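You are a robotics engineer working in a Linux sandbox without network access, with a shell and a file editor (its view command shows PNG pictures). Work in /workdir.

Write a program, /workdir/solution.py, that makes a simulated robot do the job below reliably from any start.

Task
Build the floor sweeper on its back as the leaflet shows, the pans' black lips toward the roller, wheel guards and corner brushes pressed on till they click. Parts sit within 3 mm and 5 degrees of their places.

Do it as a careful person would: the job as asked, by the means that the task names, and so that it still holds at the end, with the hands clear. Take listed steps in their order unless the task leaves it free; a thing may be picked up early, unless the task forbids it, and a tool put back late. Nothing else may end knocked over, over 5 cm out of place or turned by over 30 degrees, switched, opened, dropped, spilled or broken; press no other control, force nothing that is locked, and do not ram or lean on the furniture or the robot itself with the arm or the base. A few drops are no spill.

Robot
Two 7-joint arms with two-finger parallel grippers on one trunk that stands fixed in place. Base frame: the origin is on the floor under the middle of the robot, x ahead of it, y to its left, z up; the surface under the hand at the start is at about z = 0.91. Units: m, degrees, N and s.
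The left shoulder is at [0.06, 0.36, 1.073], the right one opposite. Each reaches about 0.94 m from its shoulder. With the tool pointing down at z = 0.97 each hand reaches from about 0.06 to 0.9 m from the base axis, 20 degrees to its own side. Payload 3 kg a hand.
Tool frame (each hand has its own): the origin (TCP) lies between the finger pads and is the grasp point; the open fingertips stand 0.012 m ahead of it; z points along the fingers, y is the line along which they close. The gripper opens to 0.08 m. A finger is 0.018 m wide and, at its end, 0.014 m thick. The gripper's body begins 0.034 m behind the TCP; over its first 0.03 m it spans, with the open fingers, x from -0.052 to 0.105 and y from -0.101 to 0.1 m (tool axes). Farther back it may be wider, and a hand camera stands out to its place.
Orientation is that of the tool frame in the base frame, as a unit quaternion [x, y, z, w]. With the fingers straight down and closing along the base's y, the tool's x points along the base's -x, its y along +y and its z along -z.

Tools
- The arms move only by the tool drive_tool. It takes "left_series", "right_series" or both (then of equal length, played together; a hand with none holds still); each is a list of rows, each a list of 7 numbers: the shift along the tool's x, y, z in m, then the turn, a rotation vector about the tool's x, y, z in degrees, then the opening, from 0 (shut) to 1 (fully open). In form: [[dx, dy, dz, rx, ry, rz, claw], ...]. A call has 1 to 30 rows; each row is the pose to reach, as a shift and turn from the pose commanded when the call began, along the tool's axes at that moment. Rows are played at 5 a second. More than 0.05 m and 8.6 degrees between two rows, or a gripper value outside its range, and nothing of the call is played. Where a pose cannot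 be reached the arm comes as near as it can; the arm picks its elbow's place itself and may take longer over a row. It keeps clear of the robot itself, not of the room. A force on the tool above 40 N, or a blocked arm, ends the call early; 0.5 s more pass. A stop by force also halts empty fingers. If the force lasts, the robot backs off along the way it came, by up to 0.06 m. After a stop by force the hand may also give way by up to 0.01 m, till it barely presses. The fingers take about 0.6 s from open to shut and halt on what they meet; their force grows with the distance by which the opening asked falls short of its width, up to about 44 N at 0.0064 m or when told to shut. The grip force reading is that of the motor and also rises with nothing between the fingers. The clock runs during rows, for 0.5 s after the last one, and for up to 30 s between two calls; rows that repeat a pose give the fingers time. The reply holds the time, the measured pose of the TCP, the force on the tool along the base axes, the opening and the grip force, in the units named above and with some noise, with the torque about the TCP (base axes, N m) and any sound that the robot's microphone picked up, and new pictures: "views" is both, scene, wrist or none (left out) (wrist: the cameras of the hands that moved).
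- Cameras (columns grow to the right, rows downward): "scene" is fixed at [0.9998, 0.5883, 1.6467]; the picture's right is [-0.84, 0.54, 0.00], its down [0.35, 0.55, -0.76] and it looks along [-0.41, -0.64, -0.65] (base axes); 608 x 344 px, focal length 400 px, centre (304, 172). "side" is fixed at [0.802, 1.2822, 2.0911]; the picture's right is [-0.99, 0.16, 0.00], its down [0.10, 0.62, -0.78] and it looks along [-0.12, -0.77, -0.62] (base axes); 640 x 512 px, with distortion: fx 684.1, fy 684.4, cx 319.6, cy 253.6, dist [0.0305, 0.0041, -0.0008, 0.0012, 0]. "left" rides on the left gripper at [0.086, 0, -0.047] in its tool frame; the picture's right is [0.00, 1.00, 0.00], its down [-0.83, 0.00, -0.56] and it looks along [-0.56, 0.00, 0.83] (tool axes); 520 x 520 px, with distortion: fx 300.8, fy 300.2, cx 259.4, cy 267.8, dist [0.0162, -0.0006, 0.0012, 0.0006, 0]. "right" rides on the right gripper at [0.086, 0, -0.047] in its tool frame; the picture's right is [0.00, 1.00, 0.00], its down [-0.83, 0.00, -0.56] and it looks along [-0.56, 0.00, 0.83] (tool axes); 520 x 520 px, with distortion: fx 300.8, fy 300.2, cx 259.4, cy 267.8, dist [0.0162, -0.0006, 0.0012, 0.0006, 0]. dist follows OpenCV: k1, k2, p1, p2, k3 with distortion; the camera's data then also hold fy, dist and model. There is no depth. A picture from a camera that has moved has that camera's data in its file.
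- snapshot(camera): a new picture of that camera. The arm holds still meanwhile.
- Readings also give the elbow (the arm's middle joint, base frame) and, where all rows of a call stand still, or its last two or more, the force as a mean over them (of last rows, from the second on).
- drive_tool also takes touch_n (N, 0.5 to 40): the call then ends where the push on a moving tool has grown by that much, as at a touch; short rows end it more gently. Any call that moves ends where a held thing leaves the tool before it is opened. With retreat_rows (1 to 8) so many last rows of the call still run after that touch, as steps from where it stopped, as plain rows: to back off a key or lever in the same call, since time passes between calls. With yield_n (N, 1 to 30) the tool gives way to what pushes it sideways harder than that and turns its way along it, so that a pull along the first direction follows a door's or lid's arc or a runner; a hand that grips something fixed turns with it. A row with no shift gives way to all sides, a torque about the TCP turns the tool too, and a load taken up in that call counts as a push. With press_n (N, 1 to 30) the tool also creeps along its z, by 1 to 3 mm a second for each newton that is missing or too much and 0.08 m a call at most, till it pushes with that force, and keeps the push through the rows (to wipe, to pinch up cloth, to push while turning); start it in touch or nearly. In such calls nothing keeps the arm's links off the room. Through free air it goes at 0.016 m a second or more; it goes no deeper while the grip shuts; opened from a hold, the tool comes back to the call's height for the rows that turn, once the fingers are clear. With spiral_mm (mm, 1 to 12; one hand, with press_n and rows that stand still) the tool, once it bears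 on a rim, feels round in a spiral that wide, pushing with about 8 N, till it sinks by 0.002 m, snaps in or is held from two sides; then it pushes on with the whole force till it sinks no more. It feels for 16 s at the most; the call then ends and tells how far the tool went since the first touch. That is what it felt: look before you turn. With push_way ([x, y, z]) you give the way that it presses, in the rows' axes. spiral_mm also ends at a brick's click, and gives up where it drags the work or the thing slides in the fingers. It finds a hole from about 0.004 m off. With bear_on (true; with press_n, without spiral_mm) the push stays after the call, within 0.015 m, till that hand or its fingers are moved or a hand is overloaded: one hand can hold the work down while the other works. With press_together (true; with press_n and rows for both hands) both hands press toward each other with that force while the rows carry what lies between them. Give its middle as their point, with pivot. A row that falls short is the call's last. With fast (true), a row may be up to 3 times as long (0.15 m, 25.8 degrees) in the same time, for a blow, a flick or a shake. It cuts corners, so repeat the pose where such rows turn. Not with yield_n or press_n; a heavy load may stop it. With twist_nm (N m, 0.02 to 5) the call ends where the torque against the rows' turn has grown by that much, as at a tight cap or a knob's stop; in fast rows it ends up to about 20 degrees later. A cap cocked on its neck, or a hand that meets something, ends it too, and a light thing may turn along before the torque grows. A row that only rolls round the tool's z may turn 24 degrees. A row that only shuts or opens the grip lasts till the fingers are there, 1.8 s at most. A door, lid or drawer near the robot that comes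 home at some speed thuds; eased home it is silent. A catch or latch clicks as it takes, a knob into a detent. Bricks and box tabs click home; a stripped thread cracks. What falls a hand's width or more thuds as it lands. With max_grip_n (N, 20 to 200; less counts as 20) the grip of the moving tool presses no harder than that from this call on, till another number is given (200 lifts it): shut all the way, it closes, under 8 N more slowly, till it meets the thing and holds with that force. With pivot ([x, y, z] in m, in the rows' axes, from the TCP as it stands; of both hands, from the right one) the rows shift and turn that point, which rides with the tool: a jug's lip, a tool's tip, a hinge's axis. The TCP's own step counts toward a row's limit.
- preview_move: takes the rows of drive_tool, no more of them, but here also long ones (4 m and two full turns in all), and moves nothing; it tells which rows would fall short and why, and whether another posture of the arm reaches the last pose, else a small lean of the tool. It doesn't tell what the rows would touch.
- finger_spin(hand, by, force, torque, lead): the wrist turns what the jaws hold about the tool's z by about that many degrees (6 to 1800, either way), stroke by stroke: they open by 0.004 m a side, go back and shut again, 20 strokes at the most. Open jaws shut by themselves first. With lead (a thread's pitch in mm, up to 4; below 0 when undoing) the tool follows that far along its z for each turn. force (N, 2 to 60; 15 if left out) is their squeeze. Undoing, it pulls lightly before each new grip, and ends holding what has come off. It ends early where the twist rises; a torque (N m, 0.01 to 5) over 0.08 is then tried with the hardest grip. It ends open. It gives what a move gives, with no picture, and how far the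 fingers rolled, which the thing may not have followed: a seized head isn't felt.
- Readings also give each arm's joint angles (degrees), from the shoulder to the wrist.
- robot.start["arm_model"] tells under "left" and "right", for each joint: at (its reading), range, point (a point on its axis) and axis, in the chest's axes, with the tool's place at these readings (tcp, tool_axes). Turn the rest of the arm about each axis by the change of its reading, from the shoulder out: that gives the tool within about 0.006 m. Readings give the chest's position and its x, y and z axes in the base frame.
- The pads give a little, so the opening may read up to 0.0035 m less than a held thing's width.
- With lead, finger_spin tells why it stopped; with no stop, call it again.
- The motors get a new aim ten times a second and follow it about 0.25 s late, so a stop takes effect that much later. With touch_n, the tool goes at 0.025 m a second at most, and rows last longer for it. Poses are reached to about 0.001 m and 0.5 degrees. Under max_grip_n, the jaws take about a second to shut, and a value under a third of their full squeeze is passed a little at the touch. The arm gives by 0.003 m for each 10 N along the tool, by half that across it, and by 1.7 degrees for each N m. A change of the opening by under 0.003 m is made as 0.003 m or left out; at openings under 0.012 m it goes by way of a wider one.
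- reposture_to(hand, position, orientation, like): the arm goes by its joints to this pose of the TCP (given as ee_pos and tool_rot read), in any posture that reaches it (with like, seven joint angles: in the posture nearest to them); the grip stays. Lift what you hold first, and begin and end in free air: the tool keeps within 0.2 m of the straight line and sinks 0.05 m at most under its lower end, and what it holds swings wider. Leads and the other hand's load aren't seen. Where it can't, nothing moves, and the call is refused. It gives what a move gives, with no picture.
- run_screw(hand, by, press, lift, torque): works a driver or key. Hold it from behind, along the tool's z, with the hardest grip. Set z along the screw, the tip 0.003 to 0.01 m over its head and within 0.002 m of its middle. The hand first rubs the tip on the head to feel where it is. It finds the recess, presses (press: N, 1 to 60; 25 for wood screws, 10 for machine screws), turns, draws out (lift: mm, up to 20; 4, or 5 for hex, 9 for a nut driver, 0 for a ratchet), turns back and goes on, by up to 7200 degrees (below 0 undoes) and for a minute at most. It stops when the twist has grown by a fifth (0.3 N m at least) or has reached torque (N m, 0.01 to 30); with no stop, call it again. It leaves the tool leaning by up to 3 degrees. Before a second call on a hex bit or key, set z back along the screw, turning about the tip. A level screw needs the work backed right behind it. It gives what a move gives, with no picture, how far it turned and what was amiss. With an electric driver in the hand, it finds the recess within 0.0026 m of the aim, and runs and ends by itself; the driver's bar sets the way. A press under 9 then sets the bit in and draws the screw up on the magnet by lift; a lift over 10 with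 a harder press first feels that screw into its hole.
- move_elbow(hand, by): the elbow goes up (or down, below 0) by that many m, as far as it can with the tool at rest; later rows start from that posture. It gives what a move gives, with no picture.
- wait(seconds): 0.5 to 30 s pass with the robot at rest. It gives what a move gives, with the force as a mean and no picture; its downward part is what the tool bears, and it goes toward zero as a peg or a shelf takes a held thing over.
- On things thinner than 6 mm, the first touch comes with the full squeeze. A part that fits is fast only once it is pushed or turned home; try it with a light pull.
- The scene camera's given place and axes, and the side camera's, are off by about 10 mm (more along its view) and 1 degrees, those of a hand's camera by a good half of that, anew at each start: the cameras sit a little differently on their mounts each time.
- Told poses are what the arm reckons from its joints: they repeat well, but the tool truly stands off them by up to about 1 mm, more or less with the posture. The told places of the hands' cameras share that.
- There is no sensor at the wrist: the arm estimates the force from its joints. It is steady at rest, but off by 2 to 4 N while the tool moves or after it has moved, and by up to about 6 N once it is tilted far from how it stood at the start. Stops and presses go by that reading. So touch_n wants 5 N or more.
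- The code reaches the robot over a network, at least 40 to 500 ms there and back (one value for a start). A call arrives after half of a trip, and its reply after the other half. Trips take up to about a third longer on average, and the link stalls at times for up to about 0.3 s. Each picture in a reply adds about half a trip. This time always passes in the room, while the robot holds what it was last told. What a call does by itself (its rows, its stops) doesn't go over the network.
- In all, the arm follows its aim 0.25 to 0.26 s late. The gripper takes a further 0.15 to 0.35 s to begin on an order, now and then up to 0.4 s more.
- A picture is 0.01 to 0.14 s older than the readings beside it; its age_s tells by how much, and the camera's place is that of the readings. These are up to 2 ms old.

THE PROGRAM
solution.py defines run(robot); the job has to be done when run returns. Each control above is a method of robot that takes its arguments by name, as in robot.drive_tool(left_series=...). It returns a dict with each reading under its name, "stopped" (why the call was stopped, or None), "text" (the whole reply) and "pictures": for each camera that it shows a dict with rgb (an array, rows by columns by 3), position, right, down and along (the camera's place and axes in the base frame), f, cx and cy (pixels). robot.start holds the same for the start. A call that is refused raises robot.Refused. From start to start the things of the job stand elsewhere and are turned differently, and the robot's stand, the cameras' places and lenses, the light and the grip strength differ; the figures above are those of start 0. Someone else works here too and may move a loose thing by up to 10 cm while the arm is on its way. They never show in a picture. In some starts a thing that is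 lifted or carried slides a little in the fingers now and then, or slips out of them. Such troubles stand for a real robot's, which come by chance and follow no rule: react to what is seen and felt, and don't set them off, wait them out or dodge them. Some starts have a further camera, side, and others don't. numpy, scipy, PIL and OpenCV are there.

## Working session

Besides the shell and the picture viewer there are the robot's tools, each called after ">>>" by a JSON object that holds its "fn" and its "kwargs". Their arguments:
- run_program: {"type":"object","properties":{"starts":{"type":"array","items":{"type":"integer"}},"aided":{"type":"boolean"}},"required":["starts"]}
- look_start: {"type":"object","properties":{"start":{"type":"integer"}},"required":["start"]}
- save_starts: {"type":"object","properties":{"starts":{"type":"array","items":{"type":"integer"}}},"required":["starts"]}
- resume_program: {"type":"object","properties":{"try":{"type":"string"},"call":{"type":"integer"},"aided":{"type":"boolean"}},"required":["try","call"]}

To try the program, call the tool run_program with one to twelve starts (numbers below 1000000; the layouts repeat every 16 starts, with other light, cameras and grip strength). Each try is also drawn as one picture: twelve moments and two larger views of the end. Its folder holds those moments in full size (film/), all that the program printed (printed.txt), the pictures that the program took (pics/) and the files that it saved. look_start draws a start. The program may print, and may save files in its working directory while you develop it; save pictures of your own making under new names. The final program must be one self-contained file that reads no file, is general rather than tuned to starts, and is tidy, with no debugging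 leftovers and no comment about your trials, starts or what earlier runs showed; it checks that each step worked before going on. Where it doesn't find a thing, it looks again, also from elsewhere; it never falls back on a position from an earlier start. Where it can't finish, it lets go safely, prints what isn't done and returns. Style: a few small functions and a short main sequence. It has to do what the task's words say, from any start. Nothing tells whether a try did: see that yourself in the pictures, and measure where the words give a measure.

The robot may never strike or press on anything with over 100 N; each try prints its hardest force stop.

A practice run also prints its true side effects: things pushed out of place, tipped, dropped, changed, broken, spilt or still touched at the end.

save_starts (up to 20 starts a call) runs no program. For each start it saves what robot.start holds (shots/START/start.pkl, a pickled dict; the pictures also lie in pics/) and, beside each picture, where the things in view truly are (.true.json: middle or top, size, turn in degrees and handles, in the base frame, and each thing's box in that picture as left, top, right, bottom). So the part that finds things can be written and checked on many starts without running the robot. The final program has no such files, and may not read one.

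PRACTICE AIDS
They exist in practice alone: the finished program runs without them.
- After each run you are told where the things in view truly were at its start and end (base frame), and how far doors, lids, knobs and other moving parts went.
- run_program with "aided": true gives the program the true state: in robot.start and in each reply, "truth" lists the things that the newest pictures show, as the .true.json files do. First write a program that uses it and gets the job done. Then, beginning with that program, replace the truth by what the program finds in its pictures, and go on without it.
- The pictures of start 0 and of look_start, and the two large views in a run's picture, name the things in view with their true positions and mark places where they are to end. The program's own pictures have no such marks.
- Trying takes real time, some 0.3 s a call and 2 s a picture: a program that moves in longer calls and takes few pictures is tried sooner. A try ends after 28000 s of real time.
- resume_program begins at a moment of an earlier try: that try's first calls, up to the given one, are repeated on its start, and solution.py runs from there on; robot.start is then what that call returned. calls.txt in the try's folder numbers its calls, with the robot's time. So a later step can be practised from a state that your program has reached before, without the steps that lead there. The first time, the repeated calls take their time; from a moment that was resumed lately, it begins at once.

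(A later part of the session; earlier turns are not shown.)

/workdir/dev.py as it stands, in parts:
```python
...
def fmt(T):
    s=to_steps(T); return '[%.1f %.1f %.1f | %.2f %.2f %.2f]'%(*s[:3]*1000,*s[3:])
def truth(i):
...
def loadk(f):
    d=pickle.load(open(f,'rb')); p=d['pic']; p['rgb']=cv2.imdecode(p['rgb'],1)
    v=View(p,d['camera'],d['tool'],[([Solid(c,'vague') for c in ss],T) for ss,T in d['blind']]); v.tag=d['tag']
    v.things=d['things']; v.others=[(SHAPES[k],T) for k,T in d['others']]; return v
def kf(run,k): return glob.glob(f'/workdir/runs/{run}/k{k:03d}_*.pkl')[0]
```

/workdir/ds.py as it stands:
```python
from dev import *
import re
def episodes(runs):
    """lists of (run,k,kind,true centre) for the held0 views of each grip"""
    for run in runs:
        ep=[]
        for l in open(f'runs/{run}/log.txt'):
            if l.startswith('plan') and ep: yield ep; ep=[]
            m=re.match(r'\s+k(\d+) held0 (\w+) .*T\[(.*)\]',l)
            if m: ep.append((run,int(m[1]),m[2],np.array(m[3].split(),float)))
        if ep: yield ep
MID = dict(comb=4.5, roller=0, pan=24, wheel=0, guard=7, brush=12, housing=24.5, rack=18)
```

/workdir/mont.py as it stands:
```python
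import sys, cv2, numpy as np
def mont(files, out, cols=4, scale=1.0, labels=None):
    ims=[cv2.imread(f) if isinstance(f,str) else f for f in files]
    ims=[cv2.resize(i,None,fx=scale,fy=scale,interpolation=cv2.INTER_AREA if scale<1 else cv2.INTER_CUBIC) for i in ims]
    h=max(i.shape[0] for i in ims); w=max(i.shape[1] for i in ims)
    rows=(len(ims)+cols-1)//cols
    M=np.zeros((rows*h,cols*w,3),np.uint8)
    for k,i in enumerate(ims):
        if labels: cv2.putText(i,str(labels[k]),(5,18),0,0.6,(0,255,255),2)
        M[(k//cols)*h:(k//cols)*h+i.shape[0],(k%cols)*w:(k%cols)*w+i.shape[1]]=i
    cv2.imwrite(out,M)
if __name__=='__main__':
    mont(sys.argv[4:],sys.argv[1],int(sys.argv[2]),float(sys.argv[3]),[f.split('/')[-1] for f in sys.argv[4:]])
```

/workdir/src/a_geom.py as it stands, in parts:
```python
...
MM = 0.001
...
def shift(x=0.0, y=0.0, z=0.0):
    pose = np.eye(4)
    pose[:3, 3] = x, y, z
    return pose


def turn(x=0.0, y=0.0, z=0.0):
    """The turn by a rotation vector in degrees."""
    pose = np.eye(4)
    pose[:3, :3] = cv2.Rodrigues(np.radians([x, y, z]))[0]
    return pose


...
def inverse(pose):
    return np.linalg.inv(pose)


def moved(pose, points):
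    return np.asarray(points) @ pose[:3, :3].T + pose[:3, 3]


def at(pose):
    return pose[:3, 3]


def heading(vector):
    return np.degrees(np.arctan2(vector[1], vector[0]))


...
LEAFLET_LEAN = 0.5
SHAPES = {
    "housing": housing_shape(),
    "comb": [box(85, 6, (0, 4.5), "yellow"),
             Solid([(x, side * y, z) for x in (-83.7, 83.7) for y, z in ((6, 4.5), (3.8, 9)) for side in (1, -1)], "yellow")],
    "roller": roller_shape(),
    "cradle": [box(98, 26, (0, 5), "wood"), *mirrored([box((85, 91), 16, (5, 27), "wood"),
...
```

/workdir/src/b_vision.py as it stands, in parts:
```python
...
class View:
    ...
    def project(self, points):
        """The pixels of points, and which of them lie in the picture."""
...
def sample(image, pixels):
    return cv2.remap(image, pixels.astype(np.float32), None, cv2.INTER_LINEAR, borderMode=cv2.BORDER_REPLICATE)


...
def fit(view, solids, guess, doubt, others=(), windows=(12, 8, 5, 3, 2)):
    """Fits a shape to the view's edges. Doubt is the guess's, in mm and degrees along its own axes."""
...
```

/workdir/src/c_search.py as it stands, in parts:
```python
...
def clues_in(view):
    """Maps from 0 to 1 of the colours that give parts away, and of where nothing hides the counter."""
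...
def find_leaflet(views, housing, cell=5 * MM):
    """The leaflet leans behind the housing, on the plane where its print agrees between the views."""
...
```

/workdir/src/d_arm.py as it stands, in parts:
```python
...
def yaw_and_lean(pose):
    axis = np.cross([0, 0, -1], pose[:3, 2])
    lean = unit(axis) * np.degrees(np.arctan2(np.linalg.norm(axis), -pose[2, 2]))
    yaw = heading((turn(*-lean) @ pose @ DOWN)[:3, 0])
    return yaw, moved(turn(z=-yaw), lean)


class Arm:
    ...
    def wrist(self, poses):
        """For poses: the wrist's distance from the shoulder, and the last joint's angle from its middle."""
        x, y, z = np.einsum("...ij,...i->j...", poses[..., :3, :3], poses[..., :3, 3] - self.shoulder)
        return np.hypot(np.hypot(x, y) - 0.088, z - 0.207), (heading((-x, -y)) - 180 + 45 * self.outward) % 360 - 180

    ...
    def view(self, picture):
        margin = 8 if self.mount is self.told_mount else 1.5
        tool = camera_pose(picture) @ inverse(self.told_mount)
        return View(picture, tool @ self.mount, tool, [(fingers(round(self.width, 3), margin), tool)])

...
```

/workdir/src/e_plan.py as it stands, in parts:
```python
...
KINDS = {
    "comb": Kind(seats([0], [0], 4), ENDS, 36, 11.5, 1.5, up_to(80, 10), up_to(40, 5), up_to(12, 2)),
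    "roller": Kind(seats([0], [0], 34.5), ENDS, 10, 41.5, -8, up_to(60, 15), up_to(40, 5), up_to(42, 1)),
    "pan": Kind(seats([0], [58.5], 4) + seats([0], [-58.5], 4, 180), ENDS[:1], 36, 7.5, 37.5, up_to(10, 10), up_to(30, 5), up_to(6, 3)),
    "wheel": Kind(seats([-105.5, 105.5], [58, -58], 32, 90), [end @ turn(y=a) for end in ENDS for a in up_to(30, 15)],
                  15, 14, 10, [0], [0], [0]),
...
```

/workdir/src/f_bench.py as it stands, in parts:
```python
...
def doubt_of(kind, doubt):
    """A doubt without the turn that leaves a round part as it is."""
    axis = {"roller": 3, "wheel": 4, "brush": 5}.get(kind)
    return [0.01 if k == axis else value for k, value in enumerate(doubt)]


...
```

```bash
cd /workdir && cat > t7.py <<'E'
from ds import *
import sys
R={}
for run in sys.argv[1:]:
    last=None; n=0
    for l in open(f'runs/{run}/log.txt'):
        if l.startswith('plan'): n=0; side=l.split()[2][0]
        m=re.match(r'\s+k(\d+) (held0|place) (\w+) ([\d.]+).*T\[(.*)\]',l)
        if m and m[2]=='held0': last=m
        if m and m[2]=='place' and n==0:
            n=1; kind=last[3]; v=loadk(kf(run,int(last[1]))); P=v.things[0][1]; true=moved(P,np.array(last[5].split(),float)*MM+(0,0,MID[kind]*MM))
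            w=loadk(kf(run,int(m[1]))); H=w.things[0][1]; he=H[:3,:3]@np.array(m[5].split(),float)
            F=fit(v,SHAPES[kind],P,doubt_of(kind,(1,1,.2,.2,.05,.4)),v.others,(6,4,3,2)); pe=(true-moved(F.pose,(0,0,MID[kind]*MM)))*1000
            fr=turn(z=heading(v.tool[:3,0]))[:3,:3]; last=(kind,run[9:]+side,F.score,pe@fr,he@fr)
        elif l.startswith('down') and isinstance(last,tuple):
            d=np.array(re.findall(r'-?[\d.]+',l)[:3],float)
            if last[2]>.55 and abs(last[3][2])<2.6: R.setdefault(last[0],[]).append((last[1],last[3],last[4],d[2]))
            last=None
for k,v in R.items():
    a=np.array([x[1] for x in v]); b=np.array([x[2] for x in v])
    print(k,len(v),'part',a.mean(0).round(1),'housing',b.mean(0).round(1),'rel',(a-b).mean(0).round(1),'sd',(a-b).std(0).round(1))
    print('    ',*['%s(%.1f,%.1f)%.0f'%(x[0],*(x[1]-x[2])[:2],x[3]) for x in v])
E
python3 t7.py 014_start12 015_start3 015_start5 015_start6 015_start7 015_start8 015_start11
```

```text
comb 5 part [0.1 0.1 0.4] housing [-0.4  0.4 -0.8] rel [ 0.5 -0.3  1.2] sd [1.6 0.2 1.2]
     12l(1.0,-0.3)4 3l(0.0,0.0)2 6l(3.3,-0.1)-2 7l(-1.1,-0.6)-1 8l(-0.9,-0.5)18
pan 14 part [-0.4 -0.1  0.7] housing [-0.5 -0.1 -0.9] rel [ 0.1 -0.   1.7] sd [0.8 1.1 0.6]
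     12l(1.0,1.0)9 12l(-0.0,-0.0)35 3l(0.0,-1.0)34 5l(-1.0,-2.0)27 5l(-0.0,-0.0)5 5l(0.0,1.0)34 6l(-1.0,1.0)35 6l(-0.0,-1.0)-0 7l(-1.0,-1.0)0 7l(-0.0,1.0)2 8l(2.0,-1.0)35 8l(1.0,2.0)-1 11l(0.0,-1.0)-0 11l(1.0,1.0)-1
wheel 28 part [-0.4  0.3 -0.2] housing [-0.4  0.2 -0.5] rel [-0.1  0.1  0.2] sd [1.  0.6 1. ]
     12l(0.0,0.0)-0 12l(1.0,1.0)0 12l(-0.0,-0.0)-0 12l(-0.0,-0.0)-0 3r(-1.1,1.0)2 3r(0.0,1.0)1 3r(-2.0,-0.0)5 3l(-1.0,0.0)0 3l(0.0,-1.0)-1 5l(-2.0,1.0)1 5l(-1.0,0.0)3 5l(-0.0,0.0)1 5l(-0.0,0.0)0 6r(0.0,-0.0)10 6r(-0.0,1.0)12 6l(2.0,1.0)-0 6l(0.1,-1.0)-0 7l(0.0,1.0)1 7l(-0.0,0.1)-0 7l(2.0,-0.0)-1 8l(-0.0,-0.0)0 8l(1.0,0.0)0 8l(-0.0,0.0)0 8l(0.0,-0.0)-1 11l(-1.0,-0.0)0 11l(-2.0,0.0)0 11l(1.0,0.0)-0 11l(1.0,-1.0)0
guard 15 part [ 0.9  0.1 -0.2] housing [-0.5 -0.3 -0.5] rel [1.5 0.5 0.3] sd [1.  1.  0.7]
     12l(2.0,-0.1)8 12l(1.0,0.0)9 3l(2.1,1.9)9 3l(1.0,-0.1)10 5l(1.0,1.0)9 5l(0.0,1.0)2 6r(1.0,1.0)8 7l(2.0,1.0)26 7r(1.0,-1.0)26 7l(1.9,2.0)26 7r(3.0,-1.0)25 7l(2.9,1.0)26 8l(3.0,0.9)1 11r(0.0,0.2)2 11l(0.0,-1.0)2
brush 14 part [ 0.6  0.1 -0.1] housing [-0.  -0.2 -0.5] rel [0.6 0.2 0.4] sd [0.8 1.1 1.2]
     12l(-0.1,-0.3)4 3l(1.1,-0.3)1 3r(1.1,0.7)1 3r(1.7,2.2)2 5l(-0.0,0.6)10 5l(-0.5,-1.6)2 5r(0.4,2.2)11 5r(0.0,0.0)10 6r(1.8,1.0)10 8l(-1.0,-0.2)9 8l(1.0,0.0)1 11l(0.7,1.2)1 11l(1.0,-1.0)1 11l(1.3,-1.2)0
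roller 3 part [-1.4  0.   0. ] housing [-1.   0.3 -0.3] rel [-0.4 -0.3  0.4] sd [1.  0.5 0.5]
     3l(-1.1,-1.0)8 6l(-1.0,0.0)1 11l(1.0,0.0)0
```

```bash
cd /workdir && python3 - <<'E'
from dev import *
for s in range(16):
    tr=truth(s); H=tr['housing'][0]
    if H[:2,1]@at(H)[:2]<0: H=H@turn(z=180)
    print(s,{k:fmt(inverse(H)@tr[k][0]) for k in tr if k not in KINDS and k not in('housing','rack')}, [(at(inverse(H)@T)[:2]*1000).round() for T in tr['brush']] if s in (2,9) else '')
for f in glob.glob('shots/*/pics/*.true.json'):
    for t in json.load(open(f))['things']:
        if 'leaflet' in t['name']: print(f,t); break
    else: continue
    break
for s,L,y in ((5,(0.722, -0.325),-137),(6,(0.865, -0.174),-135),(8,(0.81, -0.212),-130),(11,(0.801, -0.175),-136)):
    H=truth(s)['housing'][0]
    if H[:2,1]@at(H)[:2]<0: H=H@turn(z=180)
    print(s,fmt(inverse(H)@shift(*L,.91)@turn(z=y)), [l[:130] for l in open(f'runs/015_start{s}/log.txt') if l.startswith('views')][0])
E
```

```text
0 {} 
1 {'leaflet': '[87.9 328.1 0.0 | 0.00 0.00 -2.00]'} 
2 {} [array([225., 151.]), array([314., 296.]), array([154., 170.]), array([288., 128.])]
3 {} 
4 {} 
5 {'leaflet': '[99.0 337.3 0.0 | 0.00 0.00 3.00]'} 
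6 {} 
7 {} 
8 {} 
9 {} [array([185., 130.]), array([253., 155.]), array([ 43., 181.]), array([296., 311.])]
10 {} 
11 {'leaflet': '[81.2 319.7 0.0 | 0.00 0.00 -5.00]'} 
12 {} 
13 {} 
14 {} 
15 {} 
shots/5/pics/000_side.true.json {'name': 'sweeper leaflet', 'centre': [0.722, -0.325, 1.043], 'size': [0.42, 0.193, 0.265], 'yaw': -137.0, 'tilt': 0, 'foot_top_z': [0.91, 1.175], 'box': [34, 51, 240, 298]}
5 [99.0 337.3 0.0 | 0.00 0.00 3.00] views 26 [('leaflet', '[77.6 247.2 0.0 | 0.00 0.00 4.25]'), ('bottle', '[-282.4 285.1 0.0 | 0.00 0.00 0.25]')]

6 [50.4 268.2 0.0 | 0.00 0.00 3.00] views 21 [('leaflet', '[55.3 175.6 0.0 | 0.00 0.00 1.82]'), ('bottle', '[-274.4 244.7 0.0 | 0.00 0.00 -0.18]')]

8 [97.6 284.7 0.0 | 0.00 0.00 4.00] views 23 [('leaflet', '[114.3 193.5 0.0 | 0.00 0.00 4.23]'), ('bottle', '[-240.8 294.0 0.0 | 0.00 0.00 0.23]')]

11 [81.2 319.7 0.0 | 0.00 0.00 -5.00] views 26 [('leaflet', '[68.8 228.0 0.0 | 0.00 0.00 -5.59]'), ('bottle', '[-241.5 323.1 0.0 | 0.00 0.00 0.41]')]
```

```bash
cd /workdir && python3 - <<'E'
import cv2,numpy as np,glob
ims=[]
for s in (2,9):
    for c in ('scene','side'):
        f=f'shots/{s}/pics/000_{c}.png'
        im=cv2.imread(f)
        if im is None: continue
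        print(s,c,im.shape)
        im=(255*(im/255.)**0.7).astype(np.uint8)
        ims.append(cv2.resize(im[:,200:],None,fx=1.6,fy=1.6,interpolation=cv2.INTER_CUBIC)[:550,:650] if c=='scene' else cv2.resize(im[60:335,80:405],None,fx=2,fy=2,interpolation=cv2.INTER_CUBIC))
from mont import mont
mont(ims,'v/a.png',2,1,['']*len(ims))
E
```

```text
2 scene (344, 608, 3)
2 side (512, 640, 3)
9 scene (344, 608, 3)
9 side (512, 640, 3)
```

View /workdir/v/a.png

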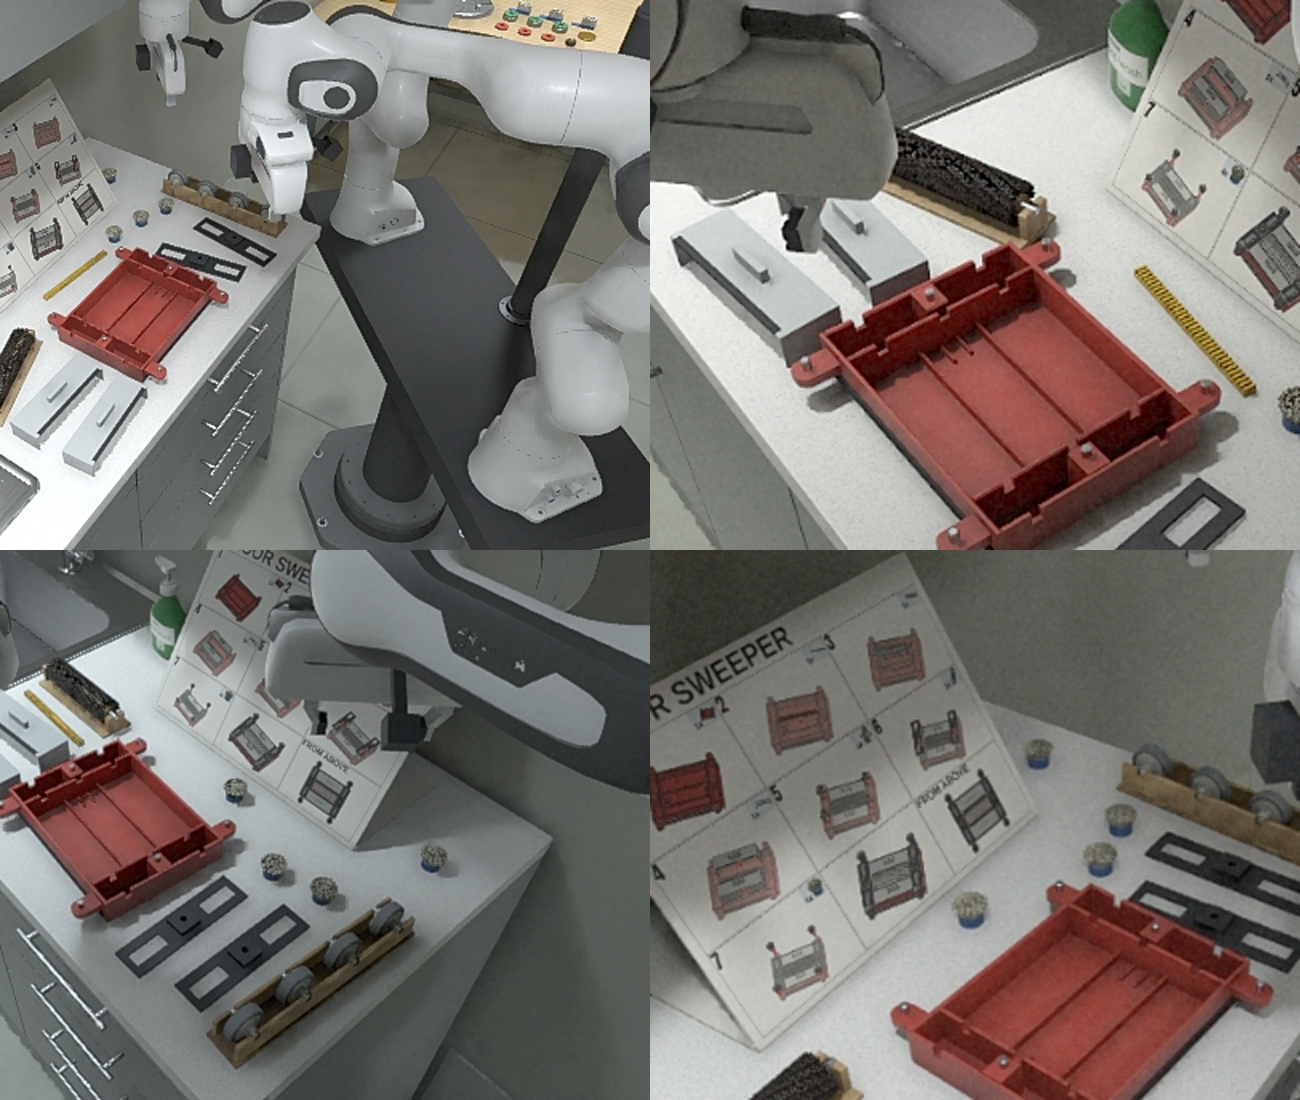

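```bash
cd /workdir && cat > t8.py <<'E'
from dev import *
import sys
TR={1:87.9,5:99,6:50.4,8:97.6,11:81.2}
rows=[]
for run,s in (('009_start1',1),('015_start5',5),('015_start6',6),('015_start8',8),('015_start11',11),('015_start3',3),('015_start7',7),('014_start12',12)):
    vs=[loadk(f) for f in sorted(glob.glob(f'runs/{run}/k0[0-1]*_survey.pkl'))]
    H=vs[0].things[0][1]
    L=[v for v in vs if abs(yaw_and_lean(v.tool)[1][1]+30)<1 and abs((yaw_and_lean(v.tool)[0]-heading(H[:3,1])+180)%360-180)<2]
    F=find_leaflet(L,H); cell=5*MM
    xs, heights = np.meshgrid(np.arange(-0.4, 0.4, cell), np.arange(0, 0.25, cell)); sheet = np.stack([xs, heights * LEAFLET_LEAN, heights], -1)
    seen = [view.project(moved(F, sheet)) for view in L]
    layers = np.array([sample(clues_in(view)["detail"], pixels) * inside for view, (pixels, inside) in zip(L, seen)])
    prof=(layers.sum(0) ** 2 - (layers ** 2).sum(0)).sum(0)
    x0=at(inverse(H)@F)[0]*1000; out=[]
    for w in (60,80,100):
      for f in (lambda p:p,lambda p:np.sqrt(np.maximum(p,0))):
        k=sum(abs(np.arange(-42,43)*5-c)<=w/2 for c in(-136,0,136)); out.append(round(x0+xs[0,np.convolve(f(prof),k,'same').argmax()]*1000))
    print(s,len(L),'true',TR.get(s),'old %.0f'%x0,out)
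    im=np.zeros((*xs.shape,3)); n=0
    for v,(p,i) in zip(L,seen): im+=sample(v.image,p)*i[...,None]; n=n+i
    im=cv2.resize((np.clip(im/np.maximum(n,1)[...,None]*.8,0,1)*255).astype(np.uint8)[::-1,:,::-1],None,fx=4,fy=4)
    if s in TR:
        for e in(-210,210): cv2.line(im,(int((TR[s]-x0+e+400)*.8),0),(int((TR[s]-x0+e+400)*.8),200),(0,0,255))
    cv2.polylines(im,[np.c_[np.arange(len(prof))*4,199-prof/prof.max()*60].astype(np.int32)],False,(0,255,0)); rows.append(im)
mont(rows,'v/a.png',2,1,['']*8)
E
python3 t8.py
```

```text
1 3 true 87.9 old 55 [70, 70, 80, 80, 75, 75]
5 3 true 99 old 75 [90, 95, 100, 100, 95, 95]
6 3 true 50.4 old 60 [55, 55, 55, 55, 55, 55]
8 3 true 97.6 old 110 [90, 90, 100, 100, 95, 95]
11 3 true 81.2 old 40 [60, 60, 70, 70, 65, 65]
3 3 true None old 60 [55, 55, 55, 55, 60, 60]
7 3 true None old 65 [85, 85, 95, 95, 90, 90]
12 3 true None old 65 [85, 85, 95, 95, 95, 75]
```

View /workdir/v/a.png

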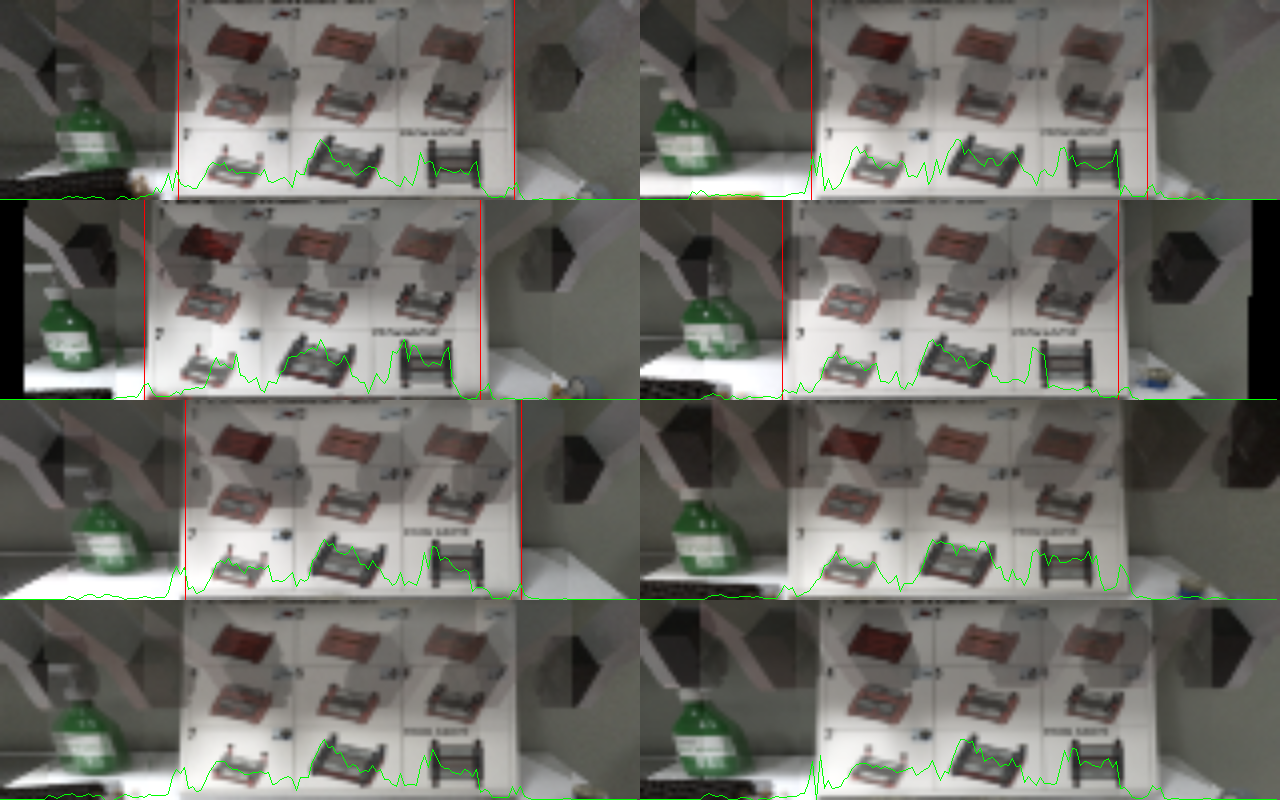

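```bash
cd /workdir && tail -4 runs/015_start7/log.txt | cut -c1-200; tail -8 runs/015_start7/calls.txt; python3 - <<'E'
from dev import *
f=sorted(glob.glob('runs/015_start7/k*pick_brush.pkl'))[-1]; v=loadk(f)
class R: pass
r=R(); r.start=pickle.load(open('shots/7/start.pkl','rb'))
for side in('left','right'):
    a=Arm(r,side); print(side,fmt(v.tool),yaw_and_lean(v.tool),a.wrist(v.tool))
print(fmt(v.things[0][1]))
E
```

```text
   brush 0.18/0.53(239,139) 0.10/0.25(466,167) 0.09/0.45(347,138) 0.06/0.20(115,149) 0.00/0.05(262,147)
views 0 [('leaflet', '[157.0 217.3 -0.8 | -0.21 -0.23 -4.14]'), ('bottle', '[-145.0 300.9 -2.2 | -0.21 -0.22 -2.14]'), ('comb', '[0.0 0.0 4.0 | 0.00 -0.00 180.00]'), ('cradle', '[-148.9 147.5 -1.7 | -
plan brush left 0.4001 [0.0 0.0 0.0 | 0.00 0.00 150.00] [0.0 0.0 13.5 | 0.00 180.00 0.00] [105.0 115.0 32.0 | 0.00 0.00 75.00]
   k227 pick brush 0.53 n88 [0.5 0.5 0.5 0.3] [-1.1 0.6 -0.0 | 0.00 0.01 0.00] T[2 0 0]
547 1330.5 s drive_tool
548 1330.5 s snapshot
549 1333.1 s drive_tool
550 1333.2 s snapshot
551 1344.4 s drive_tool
552 1344.5 s snapshot
553 1345.4 s drive_tool
554 1346.2 s drive_tool
left [559.1 -14.5 1049.6 | -66.45 -153.89 -7.92] (np.float64(-46.70802507662365), array([ 0.1169448 , 13.33141382,  0.        ])) (np.float64(0.6176926747873732), np.float64(34.983697060406115))
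right [559.1 -14.5 1049.6 | -66.45 -153.89 -7.92] (np.float64(-46.70802507662365), array([ 0.1169448 , 13.33141382,  0.        ])) (np.float64(0.5580101343581464), np.float64(-126.12545739674897))
[645.9 -124.0 910.2 | -0.38 -0.15 139.71]
```

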